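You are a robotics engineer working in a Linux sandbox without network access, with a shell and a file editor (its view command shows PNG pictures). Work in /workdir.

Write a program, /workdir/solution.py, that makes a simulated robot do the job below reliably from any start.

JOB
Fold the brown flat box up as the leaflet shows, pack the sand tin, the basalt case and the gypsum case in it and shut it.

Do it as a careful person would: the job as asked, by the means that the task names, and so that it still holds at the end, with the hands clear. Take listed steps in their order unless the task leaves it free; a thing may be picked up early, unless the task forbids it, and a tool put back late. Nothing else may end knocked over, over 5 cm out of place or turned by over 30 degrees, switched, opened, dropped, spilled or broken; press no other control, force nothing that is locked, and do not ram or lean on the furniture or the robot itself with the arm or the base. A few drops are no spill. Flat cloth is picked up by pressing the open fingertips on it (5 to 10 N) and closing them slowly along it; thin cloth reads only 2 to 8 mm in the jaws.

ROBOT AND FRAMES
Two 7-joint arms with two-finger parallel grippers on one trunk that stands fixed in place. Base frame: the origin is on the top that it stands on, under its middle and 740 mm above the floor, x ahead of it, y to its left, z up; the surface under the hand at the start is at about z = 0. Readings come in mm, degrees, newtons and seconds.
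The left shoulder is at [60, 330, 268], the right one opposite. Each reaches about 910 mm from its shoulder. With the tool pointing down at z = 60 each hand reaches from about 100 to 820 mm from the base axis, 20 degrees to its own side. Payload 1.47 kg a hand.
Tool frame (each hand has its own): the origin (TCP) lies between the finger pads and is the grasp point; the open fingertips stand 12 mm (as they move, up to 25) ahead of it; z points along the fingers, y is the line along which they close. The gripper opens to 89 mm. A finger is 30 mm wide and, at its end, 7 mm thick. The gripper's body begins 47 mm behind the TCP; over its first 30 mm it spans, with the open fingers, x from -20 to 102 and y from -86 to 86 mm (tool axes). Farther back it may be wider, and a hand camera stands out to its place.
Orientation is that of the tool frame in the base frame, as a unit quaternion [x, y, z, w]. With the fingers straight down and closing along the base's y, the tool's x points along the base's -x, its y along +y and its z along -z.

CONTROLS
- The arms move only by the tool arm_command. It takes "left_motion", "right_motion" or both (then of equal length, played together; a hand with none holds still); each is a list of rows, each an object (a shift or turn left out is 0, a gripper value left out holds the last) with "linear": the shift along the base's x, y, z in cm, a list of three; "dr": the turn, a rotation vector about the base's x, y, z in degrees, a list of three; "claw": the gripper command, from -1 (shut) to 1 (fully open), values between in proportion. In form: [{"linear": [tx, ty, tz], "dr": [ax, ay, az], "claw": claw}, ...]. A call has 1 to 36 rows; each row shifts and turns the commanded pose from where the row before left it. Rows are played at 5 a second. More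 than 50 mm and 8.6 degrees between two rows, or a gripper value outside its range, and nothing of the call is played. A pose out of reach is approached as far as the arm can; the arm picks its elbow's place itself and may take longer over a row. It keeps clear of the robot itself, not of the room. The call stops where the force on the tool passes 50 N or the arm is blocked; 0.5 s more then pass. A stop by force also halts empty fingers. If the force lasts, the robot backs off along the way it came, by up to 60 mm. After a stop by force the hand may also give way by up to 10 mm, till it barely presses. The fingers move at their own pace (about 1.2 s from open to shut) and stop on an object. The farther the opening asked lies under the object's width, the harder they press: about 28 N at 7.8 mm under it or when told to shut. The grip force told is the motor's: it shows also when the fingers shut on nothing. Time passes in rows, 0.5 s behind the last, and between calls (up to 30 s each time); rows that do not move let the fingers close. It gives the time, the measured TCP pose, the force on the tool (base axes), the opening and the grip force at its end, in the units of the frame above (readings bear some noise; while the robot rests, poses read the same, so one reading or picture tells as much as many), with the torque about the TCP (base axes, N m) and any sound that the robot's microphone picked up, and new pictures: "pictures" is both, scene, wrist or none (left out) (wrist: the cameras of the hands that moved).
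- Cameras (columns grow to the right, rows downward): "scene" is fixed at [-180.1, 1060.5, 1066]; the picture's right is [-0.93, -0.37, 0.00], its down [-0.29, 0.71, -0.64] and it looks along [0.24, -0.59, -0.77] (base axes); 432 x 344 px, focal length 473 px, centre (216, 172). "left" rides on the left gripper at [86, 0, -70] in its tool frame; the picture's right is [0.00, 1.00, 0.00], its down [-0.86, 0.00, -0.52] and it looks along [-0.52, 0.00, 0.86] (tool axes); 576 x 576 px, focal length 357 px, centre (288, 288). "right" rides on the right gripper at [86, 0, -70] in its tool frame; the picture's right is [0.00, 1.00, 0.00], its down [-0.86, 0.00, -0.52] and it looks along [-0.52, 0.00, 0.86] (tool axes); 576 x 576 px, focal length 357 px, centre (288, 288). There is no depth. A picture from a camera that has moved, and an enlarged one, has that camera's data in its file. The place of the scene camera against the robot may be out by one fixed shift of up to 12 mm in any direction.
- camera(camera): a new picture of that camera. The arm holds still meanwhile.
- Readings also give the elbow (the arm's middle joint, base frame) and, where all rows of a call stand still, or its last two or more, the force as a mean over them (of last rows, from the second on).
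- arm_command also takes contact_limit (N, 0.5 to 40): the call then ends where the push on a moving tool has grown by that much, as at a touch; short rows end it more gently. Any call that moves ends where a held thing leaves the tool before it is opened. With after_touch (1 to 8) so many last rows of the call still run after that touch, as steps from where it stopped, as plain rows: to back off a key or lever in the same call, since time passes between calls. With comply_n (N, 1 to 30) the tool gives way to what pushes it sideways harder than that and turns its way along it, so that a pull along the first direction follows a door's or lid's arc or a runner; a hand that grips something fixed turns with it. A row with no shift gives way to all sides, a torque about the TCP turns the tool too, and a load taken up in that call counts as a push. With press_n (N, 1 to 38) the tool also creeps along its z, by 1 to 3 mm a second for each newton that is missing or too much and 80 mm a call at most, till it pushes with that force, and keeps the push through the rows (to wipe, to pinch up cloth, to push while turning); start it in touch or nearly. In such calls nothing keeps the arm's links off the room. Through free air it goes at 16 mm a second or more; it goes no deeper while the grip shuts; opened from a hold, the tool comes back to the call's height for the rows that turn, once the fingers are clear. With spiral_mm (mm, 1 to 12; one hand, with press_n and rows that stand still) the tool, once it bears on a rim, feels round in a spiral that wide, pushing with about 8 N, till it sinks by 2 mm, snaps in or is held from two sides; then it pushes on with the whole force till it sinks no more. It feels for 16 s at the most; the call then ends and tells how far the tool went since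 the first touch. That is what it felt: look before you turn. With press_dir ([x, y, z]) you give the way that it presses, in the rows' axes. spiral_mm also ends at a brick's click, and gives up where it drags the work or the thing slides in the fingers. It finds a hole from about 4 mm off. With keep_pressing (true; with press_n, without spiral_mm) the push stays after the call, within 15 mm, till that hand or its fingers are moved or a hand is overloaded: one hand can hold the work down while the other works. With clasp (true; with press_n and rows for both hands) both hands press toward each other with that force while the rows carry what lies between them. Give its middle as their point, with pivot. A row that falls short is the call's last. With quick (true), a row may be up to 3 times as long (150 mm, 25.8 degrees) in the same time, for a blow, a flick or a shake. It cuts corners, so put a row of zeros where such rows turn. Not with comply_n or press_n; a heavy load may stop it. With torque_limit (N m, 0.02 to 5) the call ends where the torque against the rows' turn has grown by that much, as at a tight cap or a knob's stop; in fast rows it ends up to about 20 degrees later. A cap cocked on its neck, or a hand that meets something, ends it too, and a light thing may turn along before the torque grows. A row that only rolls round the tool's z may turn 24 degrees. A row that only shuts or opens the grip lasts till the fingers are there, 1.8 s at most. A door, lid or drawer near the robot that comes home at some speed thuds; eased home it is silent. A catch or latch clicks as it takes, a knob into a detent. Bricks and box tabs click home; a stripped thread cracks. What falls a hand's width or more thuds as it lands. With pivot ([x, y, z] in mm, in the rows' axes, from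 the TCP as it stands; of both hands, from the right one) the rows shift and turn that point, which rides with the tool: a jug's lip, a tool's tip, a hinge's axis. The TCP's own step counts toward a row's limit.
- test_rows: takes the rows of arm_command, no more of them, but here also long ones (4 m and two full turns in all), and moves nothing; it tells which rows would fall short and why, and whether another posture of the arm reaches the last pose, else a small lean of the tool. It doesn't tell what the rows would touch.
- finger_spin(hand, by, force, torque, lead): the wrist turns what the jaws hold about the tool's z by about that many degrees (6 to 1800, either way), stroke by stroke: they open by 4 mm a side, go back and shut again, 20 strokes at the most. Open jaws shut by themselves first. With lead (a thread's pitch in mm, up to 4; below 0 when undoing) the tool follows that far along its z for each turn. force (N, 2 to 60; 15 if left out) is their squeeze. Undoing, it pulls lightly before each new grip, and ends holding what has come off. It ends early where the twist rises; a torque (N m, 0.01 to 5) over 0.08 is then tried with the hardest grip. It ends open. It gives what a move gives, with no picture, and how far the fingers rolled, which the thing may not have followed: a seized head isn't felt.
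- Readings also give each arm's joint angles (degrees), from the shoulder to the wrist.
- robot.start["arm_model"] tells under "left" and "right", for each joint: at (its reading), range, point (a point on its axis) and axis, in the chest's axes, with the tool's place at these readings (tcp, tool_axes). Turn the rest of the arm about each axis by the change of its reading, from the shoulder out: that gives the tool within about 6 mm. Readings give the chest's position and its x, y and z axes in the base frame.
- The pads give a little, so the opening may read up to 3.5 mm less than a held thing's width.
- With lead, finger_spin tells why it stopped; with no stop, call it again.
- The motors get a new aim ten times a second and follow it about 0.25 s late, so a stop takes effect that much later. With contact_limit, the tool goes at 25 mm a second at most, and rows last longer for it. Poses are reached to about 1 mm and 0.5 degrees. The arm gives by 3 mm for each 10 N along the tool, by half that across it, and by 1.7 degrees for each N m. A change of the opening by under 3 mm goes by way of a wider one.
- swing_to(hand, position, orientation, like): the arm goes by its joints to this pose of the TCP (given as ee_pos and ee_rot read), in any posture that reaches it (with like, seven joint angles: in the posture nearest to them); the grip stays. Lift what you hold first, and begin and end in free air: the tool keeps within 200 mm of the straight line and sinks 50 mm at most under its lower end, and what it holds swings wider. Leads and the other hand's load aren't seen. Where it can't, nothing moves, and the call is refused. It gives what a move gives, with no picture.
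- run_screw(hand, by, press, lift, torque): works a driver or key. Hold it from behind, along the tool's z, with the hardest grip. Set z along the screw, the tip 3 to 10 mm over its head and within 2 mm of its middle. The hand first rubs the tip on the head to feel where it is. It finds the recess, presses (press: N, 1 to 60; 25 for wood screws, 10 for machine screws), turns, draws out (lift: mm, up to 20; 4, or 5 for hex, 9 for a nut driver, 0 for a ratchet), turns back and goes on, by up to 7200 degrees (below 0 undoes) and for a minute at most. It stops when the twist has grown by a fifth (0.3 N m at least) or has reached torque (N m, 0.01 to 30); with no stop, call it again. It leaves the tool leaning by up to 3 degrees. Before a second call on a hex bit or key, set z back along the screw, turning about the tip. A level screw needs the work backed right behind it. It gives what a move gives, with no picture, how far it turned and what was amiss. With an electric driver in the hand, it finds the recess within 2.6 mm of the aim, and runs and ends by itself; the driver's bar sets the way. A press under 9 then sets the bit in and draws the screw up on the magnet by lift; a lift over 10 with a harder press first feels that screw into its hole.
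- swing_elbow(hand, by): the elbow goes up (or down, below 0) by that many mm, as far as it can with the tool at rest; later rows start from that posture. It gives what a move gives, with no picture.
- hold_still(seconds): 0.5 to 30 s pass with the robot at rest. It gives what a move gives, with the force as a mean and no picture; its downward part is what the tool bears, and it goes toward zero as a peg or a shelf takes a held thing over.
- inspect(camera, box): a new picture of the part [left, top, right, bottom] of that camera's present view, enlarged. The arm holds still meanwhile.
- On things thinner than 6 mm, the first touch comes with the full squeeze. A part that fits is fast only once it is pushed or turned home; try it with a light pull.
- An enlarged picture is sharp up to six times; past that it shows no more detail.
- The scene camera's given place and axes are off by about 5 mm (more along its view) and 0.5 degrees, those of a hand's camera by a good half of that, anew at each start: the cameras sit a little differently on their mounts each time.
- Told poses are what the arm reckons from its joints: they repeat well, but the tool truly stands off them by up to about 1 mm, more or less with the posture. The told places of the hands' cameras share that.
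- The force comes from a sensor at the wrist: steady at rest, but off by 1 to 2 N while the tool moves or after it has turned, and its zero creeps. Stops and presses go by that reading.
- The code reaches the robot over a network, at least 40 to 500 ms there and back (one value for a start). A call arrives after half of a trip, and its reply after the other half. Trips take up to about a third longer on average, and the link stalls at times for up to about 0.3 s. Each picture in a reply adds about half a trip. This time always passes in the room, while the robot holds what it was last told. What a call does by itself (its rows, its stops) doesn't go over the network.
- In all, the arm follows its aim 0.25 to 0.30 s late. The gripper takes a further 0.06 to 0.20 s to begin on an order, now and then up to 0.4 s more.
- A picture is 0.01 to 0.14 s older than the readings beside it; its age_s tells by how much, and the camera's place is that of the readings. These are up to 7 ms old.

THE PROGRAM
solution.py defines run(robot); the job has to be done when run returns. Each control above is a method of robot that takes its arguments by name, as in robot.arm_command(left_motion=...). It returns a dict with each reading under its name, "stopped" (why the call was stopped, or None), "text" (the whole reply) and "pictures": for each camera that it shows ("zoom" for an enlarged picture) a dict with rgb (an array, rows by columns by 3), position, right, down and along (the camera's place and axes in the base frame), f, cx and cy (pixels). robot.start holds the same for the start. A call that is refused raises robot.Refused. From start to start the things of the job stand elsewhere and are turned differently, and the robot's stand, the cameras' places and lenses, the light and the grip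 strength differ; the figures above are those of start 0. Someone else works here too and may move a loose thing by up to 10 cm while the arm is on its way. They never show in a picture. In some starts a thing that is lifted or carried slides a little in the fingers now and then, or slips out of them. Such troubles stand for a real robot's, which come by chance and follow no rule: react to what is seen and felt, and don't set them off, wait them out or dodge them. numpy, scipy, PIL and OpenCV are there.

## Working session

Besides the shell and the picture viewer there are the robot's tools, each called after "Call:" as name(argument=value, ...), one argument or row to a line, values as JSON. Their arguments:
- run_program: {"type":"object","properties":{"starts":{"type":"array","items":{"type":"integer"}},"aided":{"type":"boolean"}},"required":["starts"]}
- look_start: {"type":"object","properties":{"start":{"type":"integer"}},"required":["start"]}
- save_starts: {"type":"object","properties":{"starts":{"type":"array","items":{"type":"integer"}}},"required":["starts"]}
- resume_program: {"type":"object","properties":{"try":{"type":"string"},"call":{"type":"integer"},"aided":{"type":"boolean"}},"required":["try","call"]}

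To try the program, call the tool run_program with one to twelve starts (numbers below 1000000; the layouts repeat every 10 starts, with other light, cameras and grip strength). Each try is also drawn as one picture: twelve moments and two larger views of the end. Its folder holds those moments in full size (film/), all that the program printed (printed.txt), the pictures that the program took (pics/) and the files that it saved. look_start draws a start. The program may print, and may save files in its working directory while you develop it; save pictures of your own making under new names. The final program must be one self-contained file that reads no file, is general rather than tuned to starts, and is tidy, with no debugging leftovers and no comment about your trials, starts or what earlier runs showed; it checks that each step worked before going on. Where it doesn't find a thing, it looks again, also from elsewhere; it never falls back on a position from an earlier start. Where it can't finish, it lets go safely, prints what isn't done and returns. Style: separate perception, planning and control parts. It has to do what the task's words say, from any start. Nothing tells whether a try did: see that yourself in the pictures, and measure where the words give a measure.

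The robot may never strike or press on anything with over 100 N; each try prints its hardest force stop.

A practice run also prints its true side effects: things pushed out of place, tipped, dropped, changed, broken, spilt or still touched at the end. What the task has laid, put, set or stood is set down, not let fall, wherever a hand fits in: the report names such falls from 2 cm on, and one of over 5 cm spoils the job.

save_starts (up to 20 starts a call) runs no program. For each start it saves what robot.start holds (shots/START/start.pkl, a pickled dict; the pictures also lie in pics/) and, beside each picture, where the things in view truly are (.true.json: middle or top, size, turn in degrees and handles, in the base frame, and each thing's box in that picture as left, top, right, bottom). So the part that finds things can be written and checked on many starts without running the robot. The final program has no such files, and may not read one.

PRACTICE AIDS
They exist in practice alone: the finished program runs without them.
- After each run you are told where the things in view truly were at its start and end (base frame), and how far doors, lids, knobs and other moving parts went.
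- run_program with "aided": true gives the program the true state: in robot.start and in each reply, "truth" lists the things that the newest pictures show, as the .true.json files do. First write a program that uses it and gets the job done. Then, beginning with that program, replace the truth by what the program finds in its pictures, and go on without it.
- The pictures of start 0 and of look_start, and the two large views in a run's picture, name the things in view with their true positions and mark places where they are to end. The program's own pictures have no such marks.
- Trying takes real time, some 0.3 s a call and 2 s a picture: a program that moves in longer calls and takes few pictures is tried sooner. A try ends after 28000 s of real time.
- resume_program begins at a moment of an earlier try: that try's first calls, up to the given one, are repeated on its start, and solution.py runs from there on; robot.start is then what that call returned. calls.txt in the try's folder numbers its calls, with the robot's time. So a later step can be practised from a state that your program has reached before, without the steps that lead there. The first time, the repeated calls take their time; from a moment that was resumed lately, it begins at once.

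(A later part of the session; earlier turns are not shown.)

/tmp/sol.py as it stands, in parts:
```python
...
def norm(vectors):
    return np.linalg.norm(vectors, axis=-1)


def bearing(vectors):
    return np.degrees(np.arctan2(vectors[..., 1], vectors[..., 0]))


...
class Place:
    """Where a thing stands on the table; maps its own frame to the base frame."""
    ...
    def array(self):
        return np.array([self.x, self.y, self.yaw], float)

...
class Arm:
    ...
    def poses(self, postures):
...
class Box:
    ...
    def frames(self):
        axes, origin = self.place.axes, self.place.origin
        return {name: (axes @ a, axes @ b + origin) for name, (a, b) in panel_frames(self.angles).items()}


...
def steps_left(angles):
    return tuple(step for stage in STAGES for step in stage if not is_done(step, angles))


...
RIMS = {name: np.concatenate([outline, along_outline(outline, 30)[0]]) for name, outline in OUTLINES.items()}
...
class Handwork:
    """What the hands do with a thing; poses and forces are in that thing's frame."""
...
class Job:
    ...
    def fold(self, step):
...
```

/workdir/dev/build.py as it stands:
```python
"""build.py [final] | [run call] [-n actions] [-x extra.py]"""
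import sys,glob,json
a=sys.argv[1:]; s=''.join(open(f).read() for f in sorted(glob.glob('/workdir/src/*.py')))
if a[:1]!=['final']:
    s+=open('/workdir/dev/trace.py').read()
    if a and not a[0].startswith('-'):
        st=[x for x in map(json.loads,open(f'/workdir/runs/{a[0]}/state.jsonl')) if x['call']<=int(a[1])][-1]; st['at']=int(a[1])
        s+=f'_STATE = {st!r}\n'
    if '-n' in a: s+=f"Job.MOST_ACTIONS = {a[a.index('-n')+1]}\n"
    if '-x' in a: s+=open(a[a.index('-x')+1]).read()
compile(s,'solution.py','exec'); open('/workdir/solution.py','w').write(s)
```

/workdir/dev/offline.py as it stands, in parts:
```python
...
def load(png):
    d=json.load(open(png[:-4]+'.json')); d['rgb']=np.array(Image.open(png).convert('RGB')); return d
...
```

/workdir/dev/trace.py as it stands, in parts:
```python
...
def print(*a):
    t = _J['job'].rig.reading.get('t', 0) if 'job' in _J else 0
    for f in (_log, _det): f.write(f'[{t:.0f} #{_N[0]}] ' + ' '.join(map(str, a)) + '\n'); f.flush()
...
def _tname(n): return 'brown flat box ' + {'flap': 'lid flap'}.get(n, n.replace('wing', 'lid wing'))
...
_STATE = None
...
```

```bash
cd /workdir && grep -v '^   ' runs/055_start137/detail.txt | tail -32 | cut -c1-220; cat dev/t2.py dev/t9.py dev/t6.py
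```

```text
[1251 #554] look [166,-25,196] agree 0.92 err [-3.0,0.2,0.0] LS=89(90) LW=60(61) RW=58(52)
[1262 #560] FOLD raise the back wall and the lid r [-30,361] h 90 helper [0,-93] h 180
[1343 #583] look [167,-24,196] agree 0.82 err [-2.1,0.1,0.1] BW=41(41) L=15(15) F=94(79) RW=55(-4)
[1355 #588] PICK_UP r [301,-575,2] 53 lean 0
[1370 #597] SET_DOWN r [157,11,346] 53 lean 0
[1370 #598]   NOTE arm_command stopped in row 20 (right hand): the force on the tool changed by as much as was asked; the commanded pose now lies on the row's line, as far along as the tool got
[1387 #605] look [169,-24,196] agree 0.86 err [0.0,0.5,0.1] LS=92(90) LW=64(61)
[1400 #610] PICK_UP r [100,-626,-1] 48 lean 0
[1418 #620] SET_DOWN r [141,-71,376] 48 lean 0
[1432 #628] look [169,-23,196] agree 0.85 err [0.3,1.1,0.0] RS=88(89)
[1446 #634] PICK_UP r [425,-576,45] 48 lean 0
[1462 #643]   confirm 0.83
[1462 #643] SET_DOWN r [218,-49,376] 48 lean 0
[1484 #651] look [168,-23,196] agree 0.83 err [-0.5,0.6,0.1] L=17(15) RW=51(-4)
[1494 #655] CARRY l [-92,-65] -> [288,300,180]
[1521 #666] look [287,299,180] agree 0.83 err [-1.2,-1.2,0.1] RS=90(89) RW=43(-4)
[1526 #667] Setback: the hands find no free way
[1536 #677] look [287,298,180] agree 0.82 err [-1.0,-1.8,0.1] RW=41(-4)
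[1541 #678] Setback: the hands find no free way
[1552 #688] look [288,298,180] agree 0.81 err [-0.4,-1.8,-0.0]
[1561 #692] CARRY l [-92,0] -> [324,275,180]
[1578 #702] look [324,278,180] agree 0.85 err [-1.3,0.0,-0.2]
[1583 #703] Setback: the hands find no free way
[1594 #713] look [324,279,180] agree 0.78 err [-1.1,0.8,-0.2] BW=38(41) RW=38(-4)
[1598 #714] Setback: the hands find no free way
[1609 #724] look [324,278,180] agree 0.84 err [-0.8,-0.4,-0.2]
[1619 #728] CARRY l [-92,0] -> [264,250,196]
[1637 #738] look [266,251,196] agree 0.84 err [-0.8,0.3,-0.2]
[1642 #739] Setback: the hands find no free way
[1652 #749] look [267,251,196] agree 0.83 err [-0.4,0.2,-0.3]
[1658 #750] Setback: the hands find no free way
[1664 #755] END ['raise the right wing', 'lower the lid with its wings inside', 'shut the lid with its flap inside'] cpu 236
from offline import *
LAY={0:((269,303,173),(100,551,0),(302,534,-99),(-1,476,-138),(515,279,-91),(630,65,795,395)),
1:((97,167,4),(22,-116,0),(232,-152,60),(121,-150,87),(-222,188,93),(310,385,750,440)),
2:((127,-156,176),(253,82,0),(144,137,160),(148,239,36),(420,-145,-85),(630,60,395,795)),
3:((132,162,1),(191,-115,0),(180,-216,-114),(45,-111,-90),(-200,190,90),(328,365,750,440)),
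4:((160,-158,-177),(330,105,0),(28,143,-15),(178,167,160),(456,-292,-92),(630,60,395,795)),
5:((163,-128,172),(197,151,0),(345,206,99),(327,106,52),(403,-230,-94),(630,60,395,795)),
6:((211,-211,-178),(123,71,0),(247,237,125),(256,53,83),(470,-92,-89),(630,60,395,795)),
7:((111,-160,-178),(62,203,0),(92,103,75),(172,257,-92),(438,-207,-78),(630,60,395,795)),
8:((246,-167,-179),(15,203,0),(39,102,2),(172,249,-56),(483,-230,-93),(630,60,395,795)),
9:((171,-103,170),(74,223,0),(176,193,-54),(189,303,-170),(476,-150,-89),(630,60,495,695))}
def make_room(s):
    room=Room(START); L=LAY[s]; x,y,a=L[4]; f=vec(cos(a-90),sin(a-90)); c=vec(x,y); al=np.cross(UP,f); n=f*.86+UP*.51; foot=c@f+101
    sg=np.sign(x); room.solids=[Solid(np.array([[-sg,0,0.]]),np.array([-10.-L[5][int(sg<0)]])),Solid(np.array([n,-f,al,-al,UP]),np.array([foot*.86,200-foot,c@al+222,-c@al+222,270]))]
    room.table=Solid(np.array([[1,0,0],[-1,0,0],[0,1,0],[0,-1,0.]]),np.array(L[5],float)); return room
def short(st): return st.kind.split('_')[0][:4]+':'+''.join(w[0] for w in st.panel.split())
if __name__=='__main__':
  for s in map(int,sys.argv[1:]):
    t0=time.time(); room=make_room(s); box=Box(Place(*LAY[s][0]),FLAT); P=Planner(room,box.place.yaw)
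    try: legs=P.itinerary(box,steps_left(FLAT))
    except Setback as e:
        print(s,e,[(short(k),int(np.isfinite(v).sum())) for k,v in P.chart.steps.items()]); continue
    t1=time.time(); at=box.place; out=''
    for l in legs:
        if l.place!=at: out+=f'\n   -> {l.place.array}'; at=l.place
        C=Chart(room,l.place.array[None]); c,ch=C.hands(l.step); out+=f' {short(l.step)}({ch[0].hand[0]},{c[0]:.0f},{C.cost(l.step,l.angles)[0]-c[0]:.0f})'
    cl=P.claimed_ground(box,legs); items=dict(zip(SAMPLES,(Place(*p) for p in LAY[s][1:4])))
    for n in items:
        d=cl.query(items[n].array[:2])[0]; out+=f'\n     {n} d={d:.0f}'
        oth={k:p for k,p in items.items() if k!=n}
        sp=P.free_spots(cl,oth.values()); goals=np.concatenate([np.c_[sp,np.full(len(sp),a)] for a in range(0,360,45)])
        r=P.transfer(SAMPLES[n],items[n],0,goals,0,cKDTree(np.concatenate([p.point(SAMPLES[k].corners) for k,p in oth.items()])))
        if r: out+=f' spots={len(sp)} {r[0]} lean={np.degrees(np.arccos(-r[1].axes[2,2])):.0f} w={r[2]} {r[3].array}'; items[n]=r[3]
        else: out+=' NONE'
    print(s,len(P.chart.places),'%.0f+%.0f s'%(t1-t0,time.time()-t1),out)
from t2 import *
def load_state(run,call):
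    st=[x for x in map(json.loads,open(f'/workdir/runs/{run}/state.jsonl')) if x['call']<=call][-1]
    so=lambda s: Solid(*map(np.array,s)); room=Room({**START,'arm_model':st['model']}); room.solids=[so(s) for s in st['solids']]; room.table=so(st['table'])
    return room,Box(Place(*st['place']),st['angles']),st
if __name__=='__main__':
    room,box,st=load_state(sys.argv[1],int(sys.argv[2])); P=Planner(room,box.place.yaw); ang=box.angles
    for step in steps_left(ang):
        c=P.chart.cost(step,ang); h=P.chart.steps[step]; pl=P.chart.places
        out=short(step)+': '
        for y in np.unique(pl[:,1]):
            k=np.flatnonzero(pl[:,1]==y); k=k[c[k].argmin()]
            if np.isfinite(c[k]): out+=f'({pl[k,0]:.0f},{y:.0f},{pl[k,2]:.0f}) {h[k]:.0f}+{c[k]-h[k]:.0f} '
        print(out); ang={**ang,**step.result}
from offline import *
def fk(h,q):
    m=ARMS[h].model; A=np.eye(3); t=np.zeros(3)
    for a,z,p,l in zip(q,m['at'],m['point'],m['axis']):
        P=A@p+t; A=A@turn(np.multiply(l,a-z)); t=P-A@p
    return A@m['tcp']+t+[0,0,268],A@np.array(m['tool_axes']).T
if __name__=='__main__':
  for l,r in (([77,16,8,117,-3,47,-104],[11,-39,2,122,1,97,128]),([102,-15,-17,116,-4,78,-77],[-52,-59,20,141,17,96,84]),([38,-8,35,99,4,88,133],[-71,-63,24,130,23,110,43]),([-19,-21,-32,106,-11,92,51],[53,-7,26,127,3,59,-43])):
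    B=[ARMS[h].balls(fk(h,q)[0][None],fk(h,q)[1][None],89)[0][0] for h,q in zip(HANDS,(l,r))]
    D=distances(*B)-BALL_RADII-BALL_RADII[:,None]; i,j=np.unravel_index(D.argmin(),D.shape); print(D.min(),i,j,B[0][i],B[1][j])
```

```bash
cd /workdir && sed -n '/#554\]/,/#583\]/p' runs/055_start137/detail.txt | cut -c1-200
python3 - <<'E'
import pickle
M=pickle.load(open('/tmp/mounts.pkl','rb'))['055_start137']
open('/workdir/dev/x2.py','w').write('''
_STATE['mounts']=%r
_play=Handwork.move
def _move(w,*poses,helper=(),**k):
    if helper or len(poses)<3: _play(w,*poses,helper=helper,**k); return
    for i in range(0,len(poses),2):
        _play(w,*poses[i:i+2],**k)
        w.rig.robot.inspect(camera='scene',box=[190,30,300,140]); w.rig.robot.camera(camera='left')
        print('T',[_T.get(_tname(n),{}).get('now') for n in ('back wall','lid','flap','right wing','left wing')])
Handwork.move=_move
def _main(job):
    job.fold(steps_left(job.seen.box.angles)[0])
'''%({h:m.tolist() for h,m in M.items()},))
E
python3 dev/build.py 055_start137 554 -x dev/x2.py; cat runs/055_start137/pics/000_scene.json; python3 - <<'E'
import json,numpy as np
d=json.load(open('/workdir/runs/055_start137/pics/000_scene.json'))
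for p in ([120,-280,0],[60,-330,268],[200,-100,0],[300,-350,0],[200,-100,250]):
    q=np.array(p)-d['position']; z=q@d['along']; print(p,d['cx']+d['f']*(q@d['right'])/z,d['cy']+d['f']*(q@d['down'])/z)
E
```

```text
[1251 #554] look [166,-25,196] agree 0.92 err [-3.0,0.2,0.0] LS=89(90) LW=60(61) RW=58(52)
   1254 #555 l [163.7,-11.3,355.6] F[-1,0,0] g32.0 q[73,-22,0,114,0,89,-121] | r [261.1,-261.0,355.6] F[0,0,0] g0.0 q[19,-50,0,131,0,99,93]
   1259 #556 swing l [141,65,105] q[70,-27,4,165,2,42,87]
   1261 #557 swing r [293,-364,105] q[-8,-38,-2,171,2,48,63]
   1262 #558 l [140.5,65.5,80.3] F[-1,-1,0] g32.0 q[70,-27,4,165,2,42,87] | r [292.5,-362.5,80.6] F[0,0,0] g0.0 q[-8,-38,-2,171,1,48,63]
[1262 #560] FOLD raise the back wall and the lid r [-30,361] h 90 helper [0,-93] h 180
   1266 #561 l [-0.0,-94.0,13.6] F[1,0,0] g32.0 q[69,-12,5,168,2,24,87]
   1268 #562 l [-0.0,-93.9,13.4] F[1,1,0] g9.6 q[69,-12,5,168,2,24,87]
   1270 #563 r [-30.6,328.7,95.0] F[0,0,0] g30.0 q[12,-46,-14,172,-13,54,-7]
   1274 #564 r [-30.3,328.3,15.0] F[0,0,1] g30.0 q[11,-26,-17,178,-16,28,-6]
   1276 #565 r [-30.2,327.9,15.2] F[0,-2,1] g2.6 q[11,-26,-17,178,-16,28,-6]
   1282 #566 r [-30.2,262.8,170.0] F[-2,2,0] g3.3 q[24,-47,17,162,-12,74,23]
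   1286 #567 r [-30.5,324.8,49.2] F[-3,-2,2] g2.6 q[11,-38,-11,178,-18,40,0]
   1288 #568 r [-30.9,324.7,48.8] F[0,0,0] g30.0 q[11,-38,-11,178,-18,39,0]
   1290 #569 r [-30.0,321.2,88.2] F[-1,0,0] g30.0 q[13,-47,-10,174,-15,52,0]
   1293 #570 r [-30.0,358.4,109.3] F[-1,0,0] g0.0 q[-10,-42,-1,168,3,56,63]
   1295 #571 r [-28.8,354.8,14.2] F[-1,0,0] g0.0 q[-8,-21,-1,175,5,28,61]
   1302 #572 r [-30.4,213.1,163.1] F[-1,2,1] g0.0 q[7,-55,7,165,20,71,79]
   1307 #573 r [-29.5,112.8,191.8] F[0,1,1] g0.0 q[13,-50,32,154,25,74,101]
   1310 #574 r [-30.5,26.5,174.1] F[0,1,1] g0.0 q[13,-40,45,147,29,67,112]
   1331 #576 r [-29.7,201.9,260.2] F[-1,0,0] g0.0 q[8,-55,16,148,13,87,90]
   1333 #577 l [-0.2,-93.6,13.4] F[1,1,0] g23.8 q[69,-12,5,168,3,24,87]
   1334 #578 l [-0.1,-94.1,79.7] F[1,1,0] g23.8 q[68,-28,5,165,4,42,86]
   1339 #579 swing l [149,35,380] q[73,-32,0,121,0,90,-121]
   1341 #580 swing r [209,-177,380] q[42,-50,2,131,2,99,117]
   1343 #581 l [148.9,34.1,367.7] F[-1,0,0] g88.4 q[73,-31,0,120,0,91,-121] | r [208.8,-176.2,368.0] F[1,0,0] g88.8 q[42,-50,2,131,2,99,118]
[1343 #583] look [167,-24,196] agree 0.82 err [-2.1,0.1,0.1] BW=41(41) L=15(15) F=94(79) RW=55(-4)
{"position": [-466.2, 351.4, 665.3], "right": [-0.5374, -0.8434, 0.0], "down": [-0.5113, 0.3258, -0.7952], "along": [0.6707, -0.4273, -0.6063], "f": 408.1, "cx": 216.0, "cy": 172.0, "age_s": 0.097}[120, -280, 0] 299.23975445755474 181.03677625079484
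[60, -330, 268] 350.6147057346905 91.24708981476212
[200, -100, 0] 224.87930491284445 188.17899679979854
[300, -350, 0] 276.29596008348443 141.4076326847676
[200, -100, 250] 226.3889860319117 99.92554422240853
```

```bash
cd /workdir && sed -i 's/box=\[190,30,300,140\]/box=[220,70,370,220]/' dev/x2.py && python3 dev/build.py 055_start137 554 -x dev/x2.py
```

```text
(no output)
```

Call:
resume_program(
  try="055_start137",
  call=554,
  aided=true,
)

```text
start 137: the program ran to its end; ended at 1353 s after 76 calls; force stops 0; side effects: none; picture: runs/056_start137/film.png
truly, at the start (base frame, mm): brown flat box middle [111.0, -160.0, 2.0], turned -178.0 degrees; sand tin middle [62.0, 203.0, 10.0], turned 41.0 degrees; brown flat box inside top [111.0, -162.0, 3.0], turned -178.0 degrees; basalt case middle [92.0, 103.0, 10.0], turned 75.0 degrees; gypsum case middle [172.0, 257.0, 10.0], turned -92.0 degrees; box leaflet middle [438.0, -207.0, 133.0], turned -78.0 degrees; brown flat box left side middle [227.0, -156.0, 2.0], turned to 0.0 degrees (shut 90.0, open 0.0); brown flat box left back ear middle [231.0, -276.0, 2.0], turned to 0.0 degrees (shut 90.0, open 0.0); brown flat box left front ear middle [222.0, -33.0, 2.0], turned to -0.0 degrees (shut 90.0, open 0.0); brown flat box left lid wing middle [226.0, -395.0, 2.0], turned to 0.0 degrees (shut 90.0, open 0.0); brown flat box back wall middle [116.0, -281.0, 2.0], turned to -0.0 degrees (shut 90.0, open 0.0); brown flat box front wall middle [106.0, -39.0, 2.0], turned to -0.0 degrees (shut 90.0, open 0.0)
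truly, at the end (base frame, mm): brown flat box middle [169.0, -24.0, 2.0], turned -164.0 degrees; brown flat box inside top [169.0, -25.0, 3.0], turned -164.0 degrees; basalt case middle [100.0, -625.0, 10.0], turned 0.0 degrees; gypsum case middle [426.0, -575.0, 10.0], turned -135.0 degrees; brown flat box wall top middle [143.0, 66.0, 50.0], turned to 81.8 degrees (shut 90.0, open 0.0); brown flat box inner wall middle [144.0, 63.0, 27.0], turned to 97.3 degrees (shut 90.0, open 0.0); brown flat box front wall middle [142.0, 70.0, 26.0], turned to 89.5 degrees (shut 90.0, open 0.0); brown flat box lid flap middle [229.0, -236.0, 198.0], turned to 80.5 degrees (shut 90.0, open 0.0); brown flat box right front ear middle [83.0, 49.0, 26.0], turned to 89.6 degrees (shut 90.0, open 0.0); brown flat box left front ear middle [203.0, 83.0, 26.0], turned to 89.6 degrees (shut 90.0, open 0.0); brown flat box right side middle [80.0, -49.0, 26.0], turned to 89.4 degrees (shut 90.0, open 0.0); brown flat box left side middle [257.0, 2.0, 26.0], turned to 89.8 degrees (shut 90.0, open 0.0); brown flat box lid middle [219.0, -201.0, 109.0], turned to 15.3 degrees (shut 90.0, open 0.0); brown flat box left lid wing middle [308.0, -163.0, 121.0], turned to 60.8 degrees (shut 90.0, open 0.0); brown flat box right back ear middle [132.0, -131.0, 26.0], turned to 89.7 degrees (shut 90.0, open 0.0); brown flat box left back ear middle [257.0, -97.0, 26.0], turned to 86.6 degrees (shut 90.0, open 0.0)
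truly, parts that move: brown flat box left side turns from 90 (shut) to 0 (open) degrees: 0 at the start, 0 to 146.9 on the way, 89.8 at the end; brown flat box left back ear turns from 90 (shut) to 0 (open) degrees: 0 at the start, -28.6 to 166.5 on the way, 86.6 at the end; brown flat box left front ear turns from 90 (shut) to 0 (open) degrees: -0 at the start, -28.7 to 166.1 on the way, 89.6 at the end; brown flat box left lid wing turns from 90 (shut) to 0 (open) degrees: 0 at the start, 0 to 116 on the way, 60.8 at the end; brown flat box back wall turns from 90 (shut) to 0 (open) degrees: -0 at the start, -0.2 to 90.5 on the way, 90.5 at the end; brown flat box front wall turns from 90 (shut) to 0 (open) degrees: -0 at the start, -0.1 to 90.5 on the way, 89.5 at the end; brown flat box lid turns from 90 (shut) to 0 (open) degrees: 0 at the start, -0.3 to 34.4 on the way, 15.3 at the end; brown flat box lid flap turns from 90 (shut) to 0 (open) degrees: 0 at the start, 0 to 152.3 on the way, 80.5 at the end
```

```bash
cd /workdir && grep -E ' T \[| r \[' runs/056_start137/detail.txt | cut -c1-120 | tail -52; ls runs/056_start137/pics | grep -c zoom; ls runs/056_start137/pics | grep 'zoom.png' | head -30 | tr '\n' ' '
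```

```text
   1255 #556 l [163.6,-11.1,355.3] F[-1,0,0] g32.0 q[73,-22,0,114,0,89,-121] | r [261.0,-261.0,355.7] F[0,0,0] g0.0 q[19
   1262 #558 swing r [293,-364,105] q[-8,-38,-3,171,2,48,63]
   1263 #559 l [140.5,65.5,80.7] F[0,-1,0] g32.0 q[70,-28,3,165,2,43,87] | r [293.0,-362.4,80.6] F[0,0,0] g0.0 q[-8,-38,
[1263 #561] FOLD raise the back wall and the lid r [-30,361] h 90 helper [0,-93] h 180
   1272 #564 r [-30.8,328.2,94.1] F[0,0,0] g30.0 q[12,-46,-14,172,-13,54,-7]
   1275 #565 r [-30.3,328.1,14.6] F[0,0,1] g30.0 q[11,-26,-17,178,-16,28,-6]
   1277 #566 r [-30.2,327.7,14.8] F[0,-2,0] g3.3 q[11,-26,-17,178,-16,28,-6]
   1279 #567 r [-30.3,326.5,35.9] F[0,-1,-2] g3.3 q[10,-33,-12,178,-17,35,-2]
[1279 #569] T [-0.0, 3.2, 87.3, 21.8, 60.9]
   1282 #570 r [-30.1,317.2,77.9] F[-1,-1,-3] g2.6 q[14,-45,-5,176,-17,50,6]
[1282 #572] T [-0.0, 8.1, 82.8, -37.9, 60.9]
   1284 #573 r [-30.7,300.1,118.4] F[-3,2,-1] g2.6 q[19,-50,4,171,-14,61,13]
[1284 #575] T [-0.0, 13.3, 77.7, -57.2, 60.9]
   1287 #576 r [-30.6,276.6,153.7] F[-3,2,-1] g2.6 q[23,-49,13,165,-12,70,20]
[1287 #578] T [-0.0, 15.9, 73.1, -57.9, 60.9]
   1289 #579 r [-30.4,261.9,169.7] F[-2,1,-1] g2.6 q[24,-48,17,162,-12,73,23]
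[1289 #581] T [-0.0, 16.3, 70.5, -33.3, 60.9]
   1291 #582 r [-35.3,278.4,152.5] F[-13,0,1] g3.3 q[23,-50,12,166,-13,68,19]
[1291 #584] T [-0.0, 12.9, 73.1, 0.7, 60.9]
   1294 #585 r [-30.0,308.3,101.6] F[-2,-1,2] g3.3 q[17,-49,1,174,-15,56,10]
[1294 #587] T [-0.0, 4.8, 80.8, 44.1, 60.9]
   1296 #588 r [-30.9,324.4,48.7] F[-2,-2,1] g3.3 q[11,-38,-11,178,-18,39,0]
[1296 #590] T [-0.0, 1.5, 86.1, 58.0, 60.9]
   1298 #591 r [-31.5,324.3,48.3] F[0,0,1] g30.0 q[11,-38,-11,178,-18,39,0]
   1300 #592 r [-29.9,320.7,87.9] F[-1,0,0] g30.0 q[13,-47,-9,174,-15,52,0]
   1303 #593 r [-29.4,358.8,107.9] F[0,0,0] g0.0 q[-10,-42,0,168,3,55,62]
   1305 #594 r [-28.6,354.4,13.2] F[0,0,1] g0.0 q[-8,-21,0,175,5,28,61]
   1306 #595 r [-29.7,339.3,4.2] F[0,0,0] g0.0 q[-5,-20,1,176,7,24,63]
[1306 #597] T [-0.0, 3.5, 80.5, 27.2, 60.9]
   1309 #598 r [-29.9,325.1,42.5] F[0,1,0] g0.0 q[-4,-28,-6,173,12,41,55]
[1309 #600] T [-0.0, 6.7, 80.5, 7.6, 60.9]
   1312 #601 r [-29.5,291.4,99.3] F[0,2,1] g0.0 q[-1,-42,-5,170,12,58,62]
[1312 #603] T [-0.0, 13.6, 80.5, -4.7, 60.9]
   1315 #604 r [-29.6,234.5,151.8] F[0,1,0] g0.0 q[5,-53,3,166,18,70,74]
[1315 #606] T [-0.0, 17.2, 80.5, -4.4, 60.9]
   1319 #607 r [-30.2,155.4,184.9] F[-1,1,0] g0.0 q[12,-54,21,159,24,74,92]
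[1319 #609] T [64.2, 17.2, 80.5, -4.3, 60.9]
   1321 #610 r [-29.9,112.0,190.9] F[0,2,0] g0.0 q[13,-50,32,153,25,74,101]
[1321 #612] T [77.5, 16.5, 80.5, -4.3, 60.9]
   1324 #613 r [-30.3,60.2,191.1] F[0,1,0] g0.0 q[13,-45,39,148,28,72,108]
[1324 #615] T [90.5, 19.3, 80.5, -4.2, 60.8]
   1326 #616 r [-29.8,25.7,173.4] F[-1,1,0] g0.0 q[12,-40,46,146,30,67,112]
[1326 #618] T [90.5, 34.3, 80.5, -4.2, 60.8]
   1344 #620 r [-29.7,112.9,199.7] F[-1,1,0] g0.0 q[13,-50,31,152,24,75,101]
[1344 #622] T [90.5, 23.2, 80.5, -4.1, 60.8]
   1347 #623 r [-29.8,187.4,178.7] F[0,1,1] g0.0 q[10,-55,22,160,18,74,91]
[1347 #625] T [90.5, 19.2, 80.5, -4.1, 60.8]
   1350 #626 r [-29.8,200.9,259.2] F[0,0,0] g0.0 q[8,-55,16,148,13,86,90]
[1350 #628] T [90.5, 15.3, 80.5, -4.1, 60.8]
38
622_zoom.png 625_zoom.png 628_zoom.png 631_zoom.png 634_zoom.png 637_zoom.png 640_zoom.png 643_zoom.png 650_zoom.png 653_zoom.png 656_zoom.png 659_zoom.png 662_zoom.png 665_zoom.png 668_zoom.png 671_zoom.png 676_zoom.png 679_zoom.png 682_zoom.png 
```

```bash
cd /workdir && python3 - <<'E'
from PIL import Image
fs=[622,625,628,634,637,653]
ims=[Image.open(f'runs/056_start137/pics/{k}_zoom.png').resize((480,480)) for k in fs]
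s=Image.new('RGB',(1440,960))
for i,im in enumerate(ims): s.paste(im,(i%3*480,i//3*480))
s.save('pics/m.png')
E
```

```text
(no output)
```

View /workdir/pics/m.png

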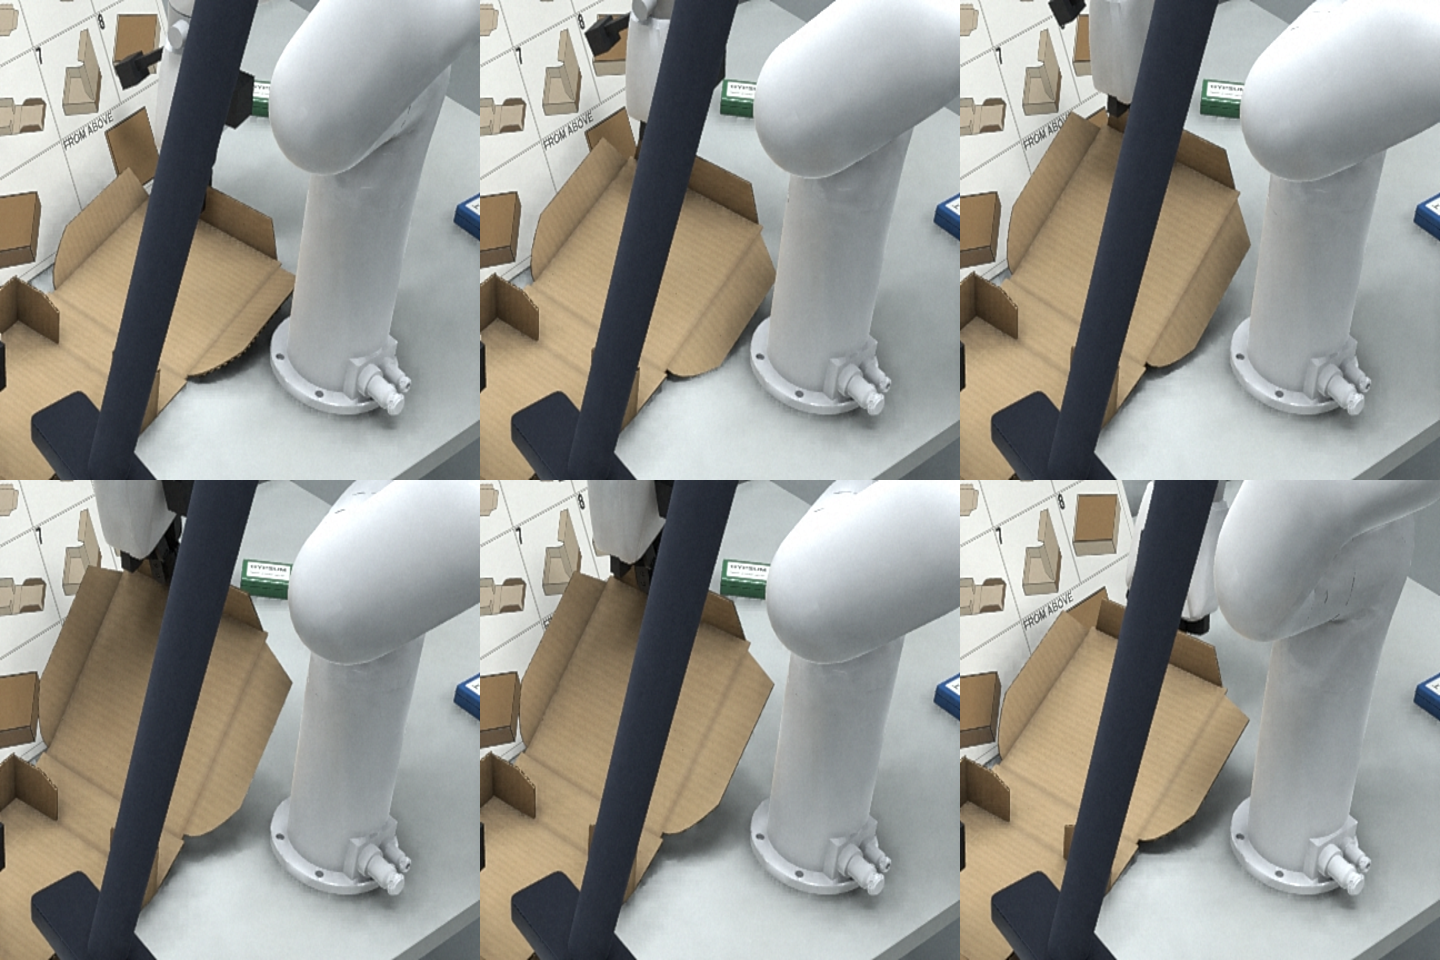

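```bash
cd /workdir/dev && cat > t16.py <<'E'
from offline import *
rows=[]
for d in sorted(glob.glob('/workdir/runs/05[2-5]*')):
    if not os.path.exists(d+'/state.jsonl'): continue
    last=None
    for st in map(json.loads,open(d+'/state.jsonl')):
        if not st.get('true_place'): continue
        ang={**st['angles'],**st['truth']}; fr=Box(Place(*st['true_place']),ang).frames()
        for f,c in (('L',(60,330)),('R',(60,-330)),('M',(0,0))):
            best=(999,)
            for n,r in RIMS.items():
                P=r@fr[n][0].T+fr[n][1]; P=P[P[:,2]>8]
                if len(P):
                    k=norm(P[:,:2]-c).argmin(); best=min(best,(round(norm(P[k,:2]-c)),round(bearing(P[k,:2]-c)),round(P[k,2]),n,round(ang[n])))
            if best[0]<(100 if f!='M' else 72): rows.append((f,*best,d[-3:]))
seen=set()
for r in sorted(rows):
    k=(r[0],r[4],r[6],r[1]//4)
    if k not in seen: print(r)
    seen.add(k)
E
python3 t16.py
```

```text
('L', 82, -2, 46, 'right front ear', -12, '132')
('L', 82, -2, 46, 'right front ear', -11, '137')
('L', 82, -1, 46, 'right front ear', -10, '122')
('L', 83, 0, 46, 'right front ear', -10, '127')
('L', 84, 0, 46, 'right front ear', -10, '127')
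('L', 85, -52, 36, 'right front ear', -10, '122')
('L', 87, -43, 49, 'front wall', 90, '125')
('L', 89, -74, 49, 'front wall', 90, '137')
('L', 90, -74, 49, 'front wall', 90, '127')
('L', 90, -73, 49, 'front wall', 90, '125')
('L', 90, -72, 49, 'front wall', 90, '122')
('L', 92, -7, 49, 'front wall', 90, '137')
('L', 93, -84, 49, 'front wall', 90, '132')
('L', 93, -79, 49, 'front wall', 90, '127')
('L', 93, -78, 49, 'front wall', 90, '122')
('L', 93, -78, 49, 'front wall', 90, '125')
('L', 96, -67, 49, 'front wall', 90, '127')
('L', 97, -86, 49, 'wall top', 82, '132')
('M', 56, -16, 48, 'right side', 89, '132')
('M', 58, -18, 92, 'right wing', 62, '132')
('M', 60, -4, 48, 'right side', 90, '132')
('M', 64, 23, 48, 'right side', 89, '137')
('M', 65, 13, 48, 'right side', 89, '127')
('M', 66, -7, 49, 'front wall', 90, '122')
('M', 66, 30, 48, 'right side', 89, '125')
('M', 67, 29, 48, 'right side', 89, '122')
('M', 68, -8, 48, 'right side', 88, '137')
('M', 70, -8, 48, 'right side', 88, '132')
('M', 70, -7, 48, 'right side', 88, '122')
('M', 70, 55, 48, 'right side', 89, '125')
('M', 71, 32, 48, 'right side', 89, '127')
('R', 73, 49, 47, 'lid', 9, '122')
('R', 74, 49, 167, 'right wing', -4, '137')
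('R', 78, -13, 14, 'right wing', 61, '122')
('R', 78, 26, 32, 'right wing', 52, '137')
('R', 78, 48, 48, 'right side', 89, '132')
('R', 78, 49, 48, 'right side', 88, '122')
('R', 79, 49, 46, 'right back ear', 88, '122')
('R', 82, 7, 88, 'right wing', 61, '122')
('R', 82, 9, 48, 'right side', 90, '122')
('R', 86, 22, 36, 'right wing', 62, '127')
('R', 87, 34, 92, 'right wing', 61, '122')
('R', 91, -22, 90, 'right wing', 61, '122')
('R', 93, 43, 36, 'right wing', 62, '132')
```

```bash
cd /workdir && grep -E 'PICK|SET_|Setback|NOTE|END|true' runs/055_start138/log.txt | grep -v 'as much as was asked' | cut -c1-230 | head -60; echo; grep -E 'PICK|SET_|Setback|NOTE|END|true' runs/054_start128/log.txt | grep -v 'as much as was asked' | cut -c1-200 | head -40
```

```text
[134 #67] PICK_UP r [16,203,4] 53 lean 0
[141 #71]   NOTE arm_command stopped in row 6 (right hand): the held thing left the tool; the commanded pose is now the measured one
[143 #71] Setback: stopped in row 6 (right hand): the held thing left the tool; the commanded pose is now the measured one
[243 #133] PICK_UP r [18,200,-2] 53 lean 0
[249 #136] Setback: the fingers have no proper hold on the sample
[345 #195] PICK_UP r [115,198,1] 53 lean 0
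[362 #203] SET_DOWN r [500,175,0] 53 lean 0
[407 #218] PICK_UP r [41,103,2] 70 lean 10
[426 #227] SET_DOWN r [25,-600,90] 70 lean 10
[471 #243] PICK_UP r [173,250,124] 48 lean 10
[479 #248]   NOTE swing_to stopped (right hand): the held thing left the tool; the commanded pose is now the measured one
[481 #248] Setback: stopped (right hand): the held thing left the tool; the commanded pose is now the measured one
[528 #266] PICK_UP r [183,239,94] 48 lean 0
[549 #275] SET_DOWN r [400,-625,45] 48 lean 0
[1015 #462]   NOTE arm_command stopped in row 12 (left hand): the force on the tool passed its limit at 50 N (the readings are from after the stop); the commanded pose is now the measured one
[1018 #462] Setback: stopped in row 12 (left hand): the force on the tool passed its limit at 50 N (the readings are from after the stop); the commanded pose is now the measured one
[1105 #502]   NOTE arm_command heard: click, click
[1464 #655] PICK_UP l [501,174,5] 53 lean 0
[1472 #660]   NOTE swing_to stopped (left hand): the held thing left the tool; the commanded pose is now the measured one
[1473 #660] Setback: stopped (left hand): the held thing left the tool; the commanded pose is now the measured one
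[1489 #673] PICK_UP l [481,176,3] 53 lean 0
[1496 #677]   NOTE arm_command stopped in row 6 (left hand): the held thing left the tool; the commanded pose is now the measured one
[1498 #677] Setback: stopped in row 6 (left hand): the held thing left the tool; the commanded pose is now the measured one
[1505 #682] END ['lower the lid with its wings inside', 'shut the lid with its flap inside', 'pack the sand tin', 'pack the basalt case', 'pack the gypsum case'] cpu 309

[163 #65] PICK_UP r [16,201,0] 53 lean 0
[182 #72] SET_DOWN r [25,-600,0] 53 lean 0
[233 #85] PICK_UP r [40,102,2] 70 lean 10
[251 #92] SET_DOWN r [200,-650,315] 70 lean 10
[300 #105] PICK_UP r [173,248,124] 48 lean 0
[327 #114] SET_DOWN r [525,150,90] 48 lean 0
[984 #330]   NOTE arm_command heard: click, click
[1384 #468] PICK_UP r [28,-600,5] 53 lean 0
[1404 #477] SET_DOWN r [256,135,359] 53 lean 0
[1432 #489] PICK_UP r [201,-651,135] 48 lean 0
[1443 #494]   NOTE swing_to stopped (right hand): the held thing left the tool; the commanded pose is now the measured one
[1444 #494] Setback: stopped (right hand): the held thing left the tool; the commanded pose is now the measured one
[1470 #508] PICK_UP r [206,-647,105] 48 lean 0
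[1488 #517] SET_DOWN r [214,61,179] 48 lean 0
[1515 #529] PICK_UP r [526,152,90] 48 lean 0
[1530 #537] SET_DOWN r [294,60,179] 48 lean 0
[1686 #584] END [] cpu 244
```

```bash
cd /workdir && for r in '/#67\] PICK/,/#76 /' '/#133\] PICK/,/#138 /' '/#243\] PICK/,/#250 /' '/#655\] PICK/,/#662 /' '/#673\] PICK/,/#678 /' '/#455 /,/#464 /'; do sed -n "${r}p" runs/055_start138/detail.txt | cut -c1-170 | head -12; echo; done; sed -n '/#489\] PICK/,/#496 /p' runs/054_start128/detail.txt | cut -c1-170| head; ls runs/055_start138 runs/054_start128; tail -5 runs/055_start138/printed.txt; grep -l 'left the tool' runs/*/log.txt
```

```text
[134 #67] PICK_UP r [16,203,4] 53 lean 0
   135 #68 r [0.3,-0.1,65.5] F[-1,0,0] g74.9 q[91,23,4,112,-2,45,-117]
   139 #69 r [0.0,-0.2,11.1] F[1,0,0] g74.9 q[90,29,4,114,-4,37,-116]
   141 #70 r [-0.2,-0.3,4.4] F[0,0,0] g52.5 q[90,29,5,113,-4,38,-117]
[141 #71]   NOTE arm_command stopped in row 6 (right hand): the held thing left the tool; the commanded pose is now the measured one
   143 #71 r [1.4,-0.5,70.2] F[1,0,0] g44.2 q[90,22,4,112,-2,46,-118]
[143 #71] Setback: stopped in row 6 (right hand): the held thing left the tool; the commanded pose is now the measured one
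   145 #73 r [1.5,-0.5,73.0] F[1,0,0] g57.9 q[90,22,4,112,-2,46,-118]
   147 #74 r [1.5,-0.8,123.0] F[0,0,0] g57.9 q[90,17,6,110,-2,53,-118]
   148 #75 l [-35.0,575.4,387.4] F[-1,0,0] g89.0 q[-98,-2,-7,90,0,91,-132]
   149 #76 l [-35.2,575.1,388.3] F[-1,0,0] g89.0 q[-98,-2,-7,90,0,92,-132]

[243 #133] PICK_UP r [18,200,-2] 53 lean 0
   244 #134 r [0.3,0.7,65.2] F[0,0,0] g74.9 q[92,23,3,113,-2,45,-113]
   248 #135 r [0.3,0.4,11.1] F[0,0,1] g74.9 q[91,29,3,114,-3,38,-112]
   249 #136 r [-0.5,-0.5,3.1] F[0,0,0] g44.2 q[91,29,4,114,-3,37,-112]
[249 #136] Setback: the fingers have no proper hold on the sample
   252 #138 r [-0.5,-0.5,5.4] F[0,0,0] g57.9 q[91,29,4,114,-2,37,-112]

[471 #243] PICK_UP r [173,250,124] 48 lean 10
   472 #244 r [-0.0,-0.6,67.4] F[0,0,0] g70.1 q[71,28,6,106,7,40,127]
   476 #245 r [-0.3,-0.4,12.8] F[0,0,0] g70.1 q[71,34,6,107,7,33,126]
   477 #246 r [0.5,-0.3,7.1] F[0,0,0] g48.0 q[71,34,6,107,7,33,126]
   479 #247 r [0.8,0.4,81.0] F[0,0,0] g40.0 q[71,26,6,105,7,42,128]
[479 #248]   NOTE swing_to stopped (right hand): the held thing left the tool; the commanded pose is now the measured one
   481 #248 swing r [267,-128,365] q[71,26,6,105,7,42,128]
[481 #248] Setback: stopped (right hand): the held thing left the tool; the commanded pose is now the measured one
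   484 #250 r [172.6,249.8,82.3] F[0,0,0] g52.8 q[71,26,6,105,7,42,128]

[1464 #655] PICK_UP l [501,174,5] 53 lean 0
   1466 #656 l [0.2,-0.2,65.4] F[0,-1,0] g74.9 q[21,12,-2,128,1,39,84]
   1469 #657 l [-0.3,0.0,10.8] F[0,0,0] g74.9 q[21,19,-1,129,1,31,84]
   1470 #658 l [0.4,-0.5,4.0] F[0,0,0] g52.5 q[21,20,-1,129,1,31,84]
   1472 #659 l [0.0,0.1,81.1] F[0,0,0] g44.2 q[21,10,-2,127,0,43,84]
[1472 #660]   NOTE swing_to stopped (left hand): the held thing left the tool; the commanded pose is now the measured one
   1473 #660 swing l [255,136,105] q[21,9,-1,127,1,43,84]
[1473 #660] Setback: stopped (left hand): the held thing left the tool; the commanded pose is now the measured one
   1476 #662 l [500.5,173.8,83.6] F[0,0,0] g57.9 q[21,10,-2,127,0,43,84]

[1489 #673] PICK_UP l [481,176,3] 53 lean 0
   1490 #674 l [-0.2,0.1,65.3] F[0,0,0] g74.9 q[22,9,-2,133,1,38,82]
   1494 #675 l [-0.1,-0.3,10.2] F[0,0,0] g74.9 q[22,17,-2,134,1,29,82]
   1496 #676 l [-0.2,-0.3,4.8] F[0,0,0] g52.8 q[22,17,-2,134,1,29,81]
[1496 #677]   NOTE arm_command stopped in row 6 (left hand): the held thing left the tool; the commanded pose is now the measured one
   1498 #677 l [0.3,-0.4,81.8] F[0,0,0] g44.2 q[22,6,-2,131,0,42,82]
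[1498 #677] Setback: stopped in row 6 (left hand): the held thing left the tool; the commanded pose is now the measured one
   1501 #679 l [0.3,-0.4,84.0] F[0,0,0] g57.9 q[22,6,-2,131,0,42,82]
   1502 #680 l [0.6,-0.6,133.6] F[0,0,0] g57.9 q[22,1,-2,128,0,51,82]
   1504 #681 r [-239.9,-263.1,368.0] F[0,-1,1] g89.0 q[46,-33,3,122,2,91,124]
   1505 #682 r [-240.4,-263.6,388.0] F[0,0,0] g89.0 q[45,-32,3,118,2,94,124]
[1505 #682] END ['lower the lid with its wings inside', 'shut the lid with its flap inside', 'pack the sand tin', 'pack the basalt case', 'pack the gypsum case'] cpu 309


[1432 #489] PICK_UP r [201,-651,135] 48 lean 0
   1435 #490 r [0.4,0.0,63.6] F[0,0,0] g69.9 q[-65,-7,-1,152,0,35,-21]
   1438 #491 r [-0.3,-0.9,8.8] F[0,0,0] g69.9 q[-64,3,-2,154,0,23,-22]
   1440 #492 r [0.5,0.4,4.5] F[0,0,0] g48.1 q[-65,3,-2,154,0,23,-22]
   1443 #493 r [0.4,0.4,81.9] F[0,0,0] g43.1 q[-64,-11,-2,151,0,40,-21]
[1443 #494]   NOTE swing_to stopped (right hand): the held thing left the tool; the commanded pose is now the measured one
   1444 #494 swing r [284,-310,454] q[-64,-11,-2,151,0,40,-21]
[1444 #494] Setback: stopped (right hand): the held thing left the tool; the commanded pose is now the measured one
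   1448 #496 r [200.9,-650.9,83.0] F[0,0,0] g52.8 q[-64,-11,-2,151,0,40,-21]
runs/054_start128:
calls.txt
detail.txt
film
film.png
log.txt
pics
printed.txt
solution.py
state.jsonl

runs/055_start138:
calls.txt
detail.txt
film
film.png
log.txt
pics
printed.txt
solution.py
state.jsonl
runs/015_start51/log.txt
runs/027_start51/log.txt
runs/052_start123/log.txt
runs/052_start124/log.txt
runs/054_start128/log.txt
runs/055_start138/log.txt
```

```bash
cd /workdir && grep -n -B9 -A3 '#462\] Setback' runs/055_start138/detail.txt | cut -c1-190; cat runs/05[2-5]*/log.txt | grep -o 'Setback: .*' | cut -c1-75 | sed 's/row [0-9]*/row/' | sort | uniq -c | sort -rn
```

```text
390-[999 #455] FOLD fold the right back ear in r [126,107] h 180 helper [0,-60] h 0
391-   1002 #456 l [0.3,-60.4,5.2] F[0,0,1] g0.0 q[52,1,1,156,0,23,-135]
392-   1004 #457 l [0.3,-60.3,2.5] F[1,0,25] g0.0 q[52,1,1,157,1,22,-136]
393-   1007 #458 r [126.7,107.3,20.2] F[0,0,1] g0.0 q[77,-20,1,173,1,27,86]
394-   1011 #459 r [70.4,63.9,20.8] F[-1,1,0] g0.0 q[70,-9,-3,163,-1,26,77]
395-   1013 #460 r [64.4,118.5,65.9] F[0,0,0] g0.0 q[68,-32,-6,171,-5,41,75]
396-   1015 #461 r [129.2,67.7,62.6] F[0,0,0] g0.0 q[76,-21,3,164,2,37,86]
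397-[1015 #462]   NOTE arm_command stopped in row 12 (left hand): the force on the tool passed its limit at 50 N (the readings are from after the stop); the commanded pose is now the measure
398-   1018 #462 r [106.5,67.9,38.5] F[0,0,0] g0.0 q[73,-16,1,165,1,31,82]
399:[1018 #462] Setback: stopped in row 12 (left hand): the force on the tool passed its limit at 50 N (the readings are from after the stop); the commanded pose is now the measured one
400-   1020 #464 r [106.8,68.1,38.4] F[-1,0,1] g0.0 q[73,-16,1,165,1,31,82]
401-   1022 #465 r [106.6,68.2,105.9] F[0,0,0] g0.0 q[72,-28,2,161,2,48,82]
402-   1023 #466 l [-0.6,-60.5,2.8] F[0,0,2] g0.0 q[52,1,1,156,1,22,-136]
     28 Setback: the hands find no free way
     23 Setback: a pose is out of reach
      6 Setback: there is no room for the hands
      6 Setback: the box is not where it was
      5 Setback: stopped in row (left hand): the force on the tool passed its lim
      4 Setback: the fingers have no proper hold on the sample
      4 Setback: it found no way there; nothing moved
      3 Setback: the right hand falls short
      3 Setback: stopped in row (left hand): the held thing left the tool; the co
      3 Setback: stopped in row (left hand): the force on the tool passed its li
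      2 Setback: the left hand falls short
      2 Setback: the edge of the right side does not come up
      2 Setback: stopped (right hand): the held thing left the tool; the commanded 
      1 Setback: stopped in row (right hand): the held thing left the tool; the c
      1 Setback: stopped in row (left hand): the arm was blocked (arm near the r
      1 Setback: stopped (left hand): the held thing left the tool; the commanded p
```

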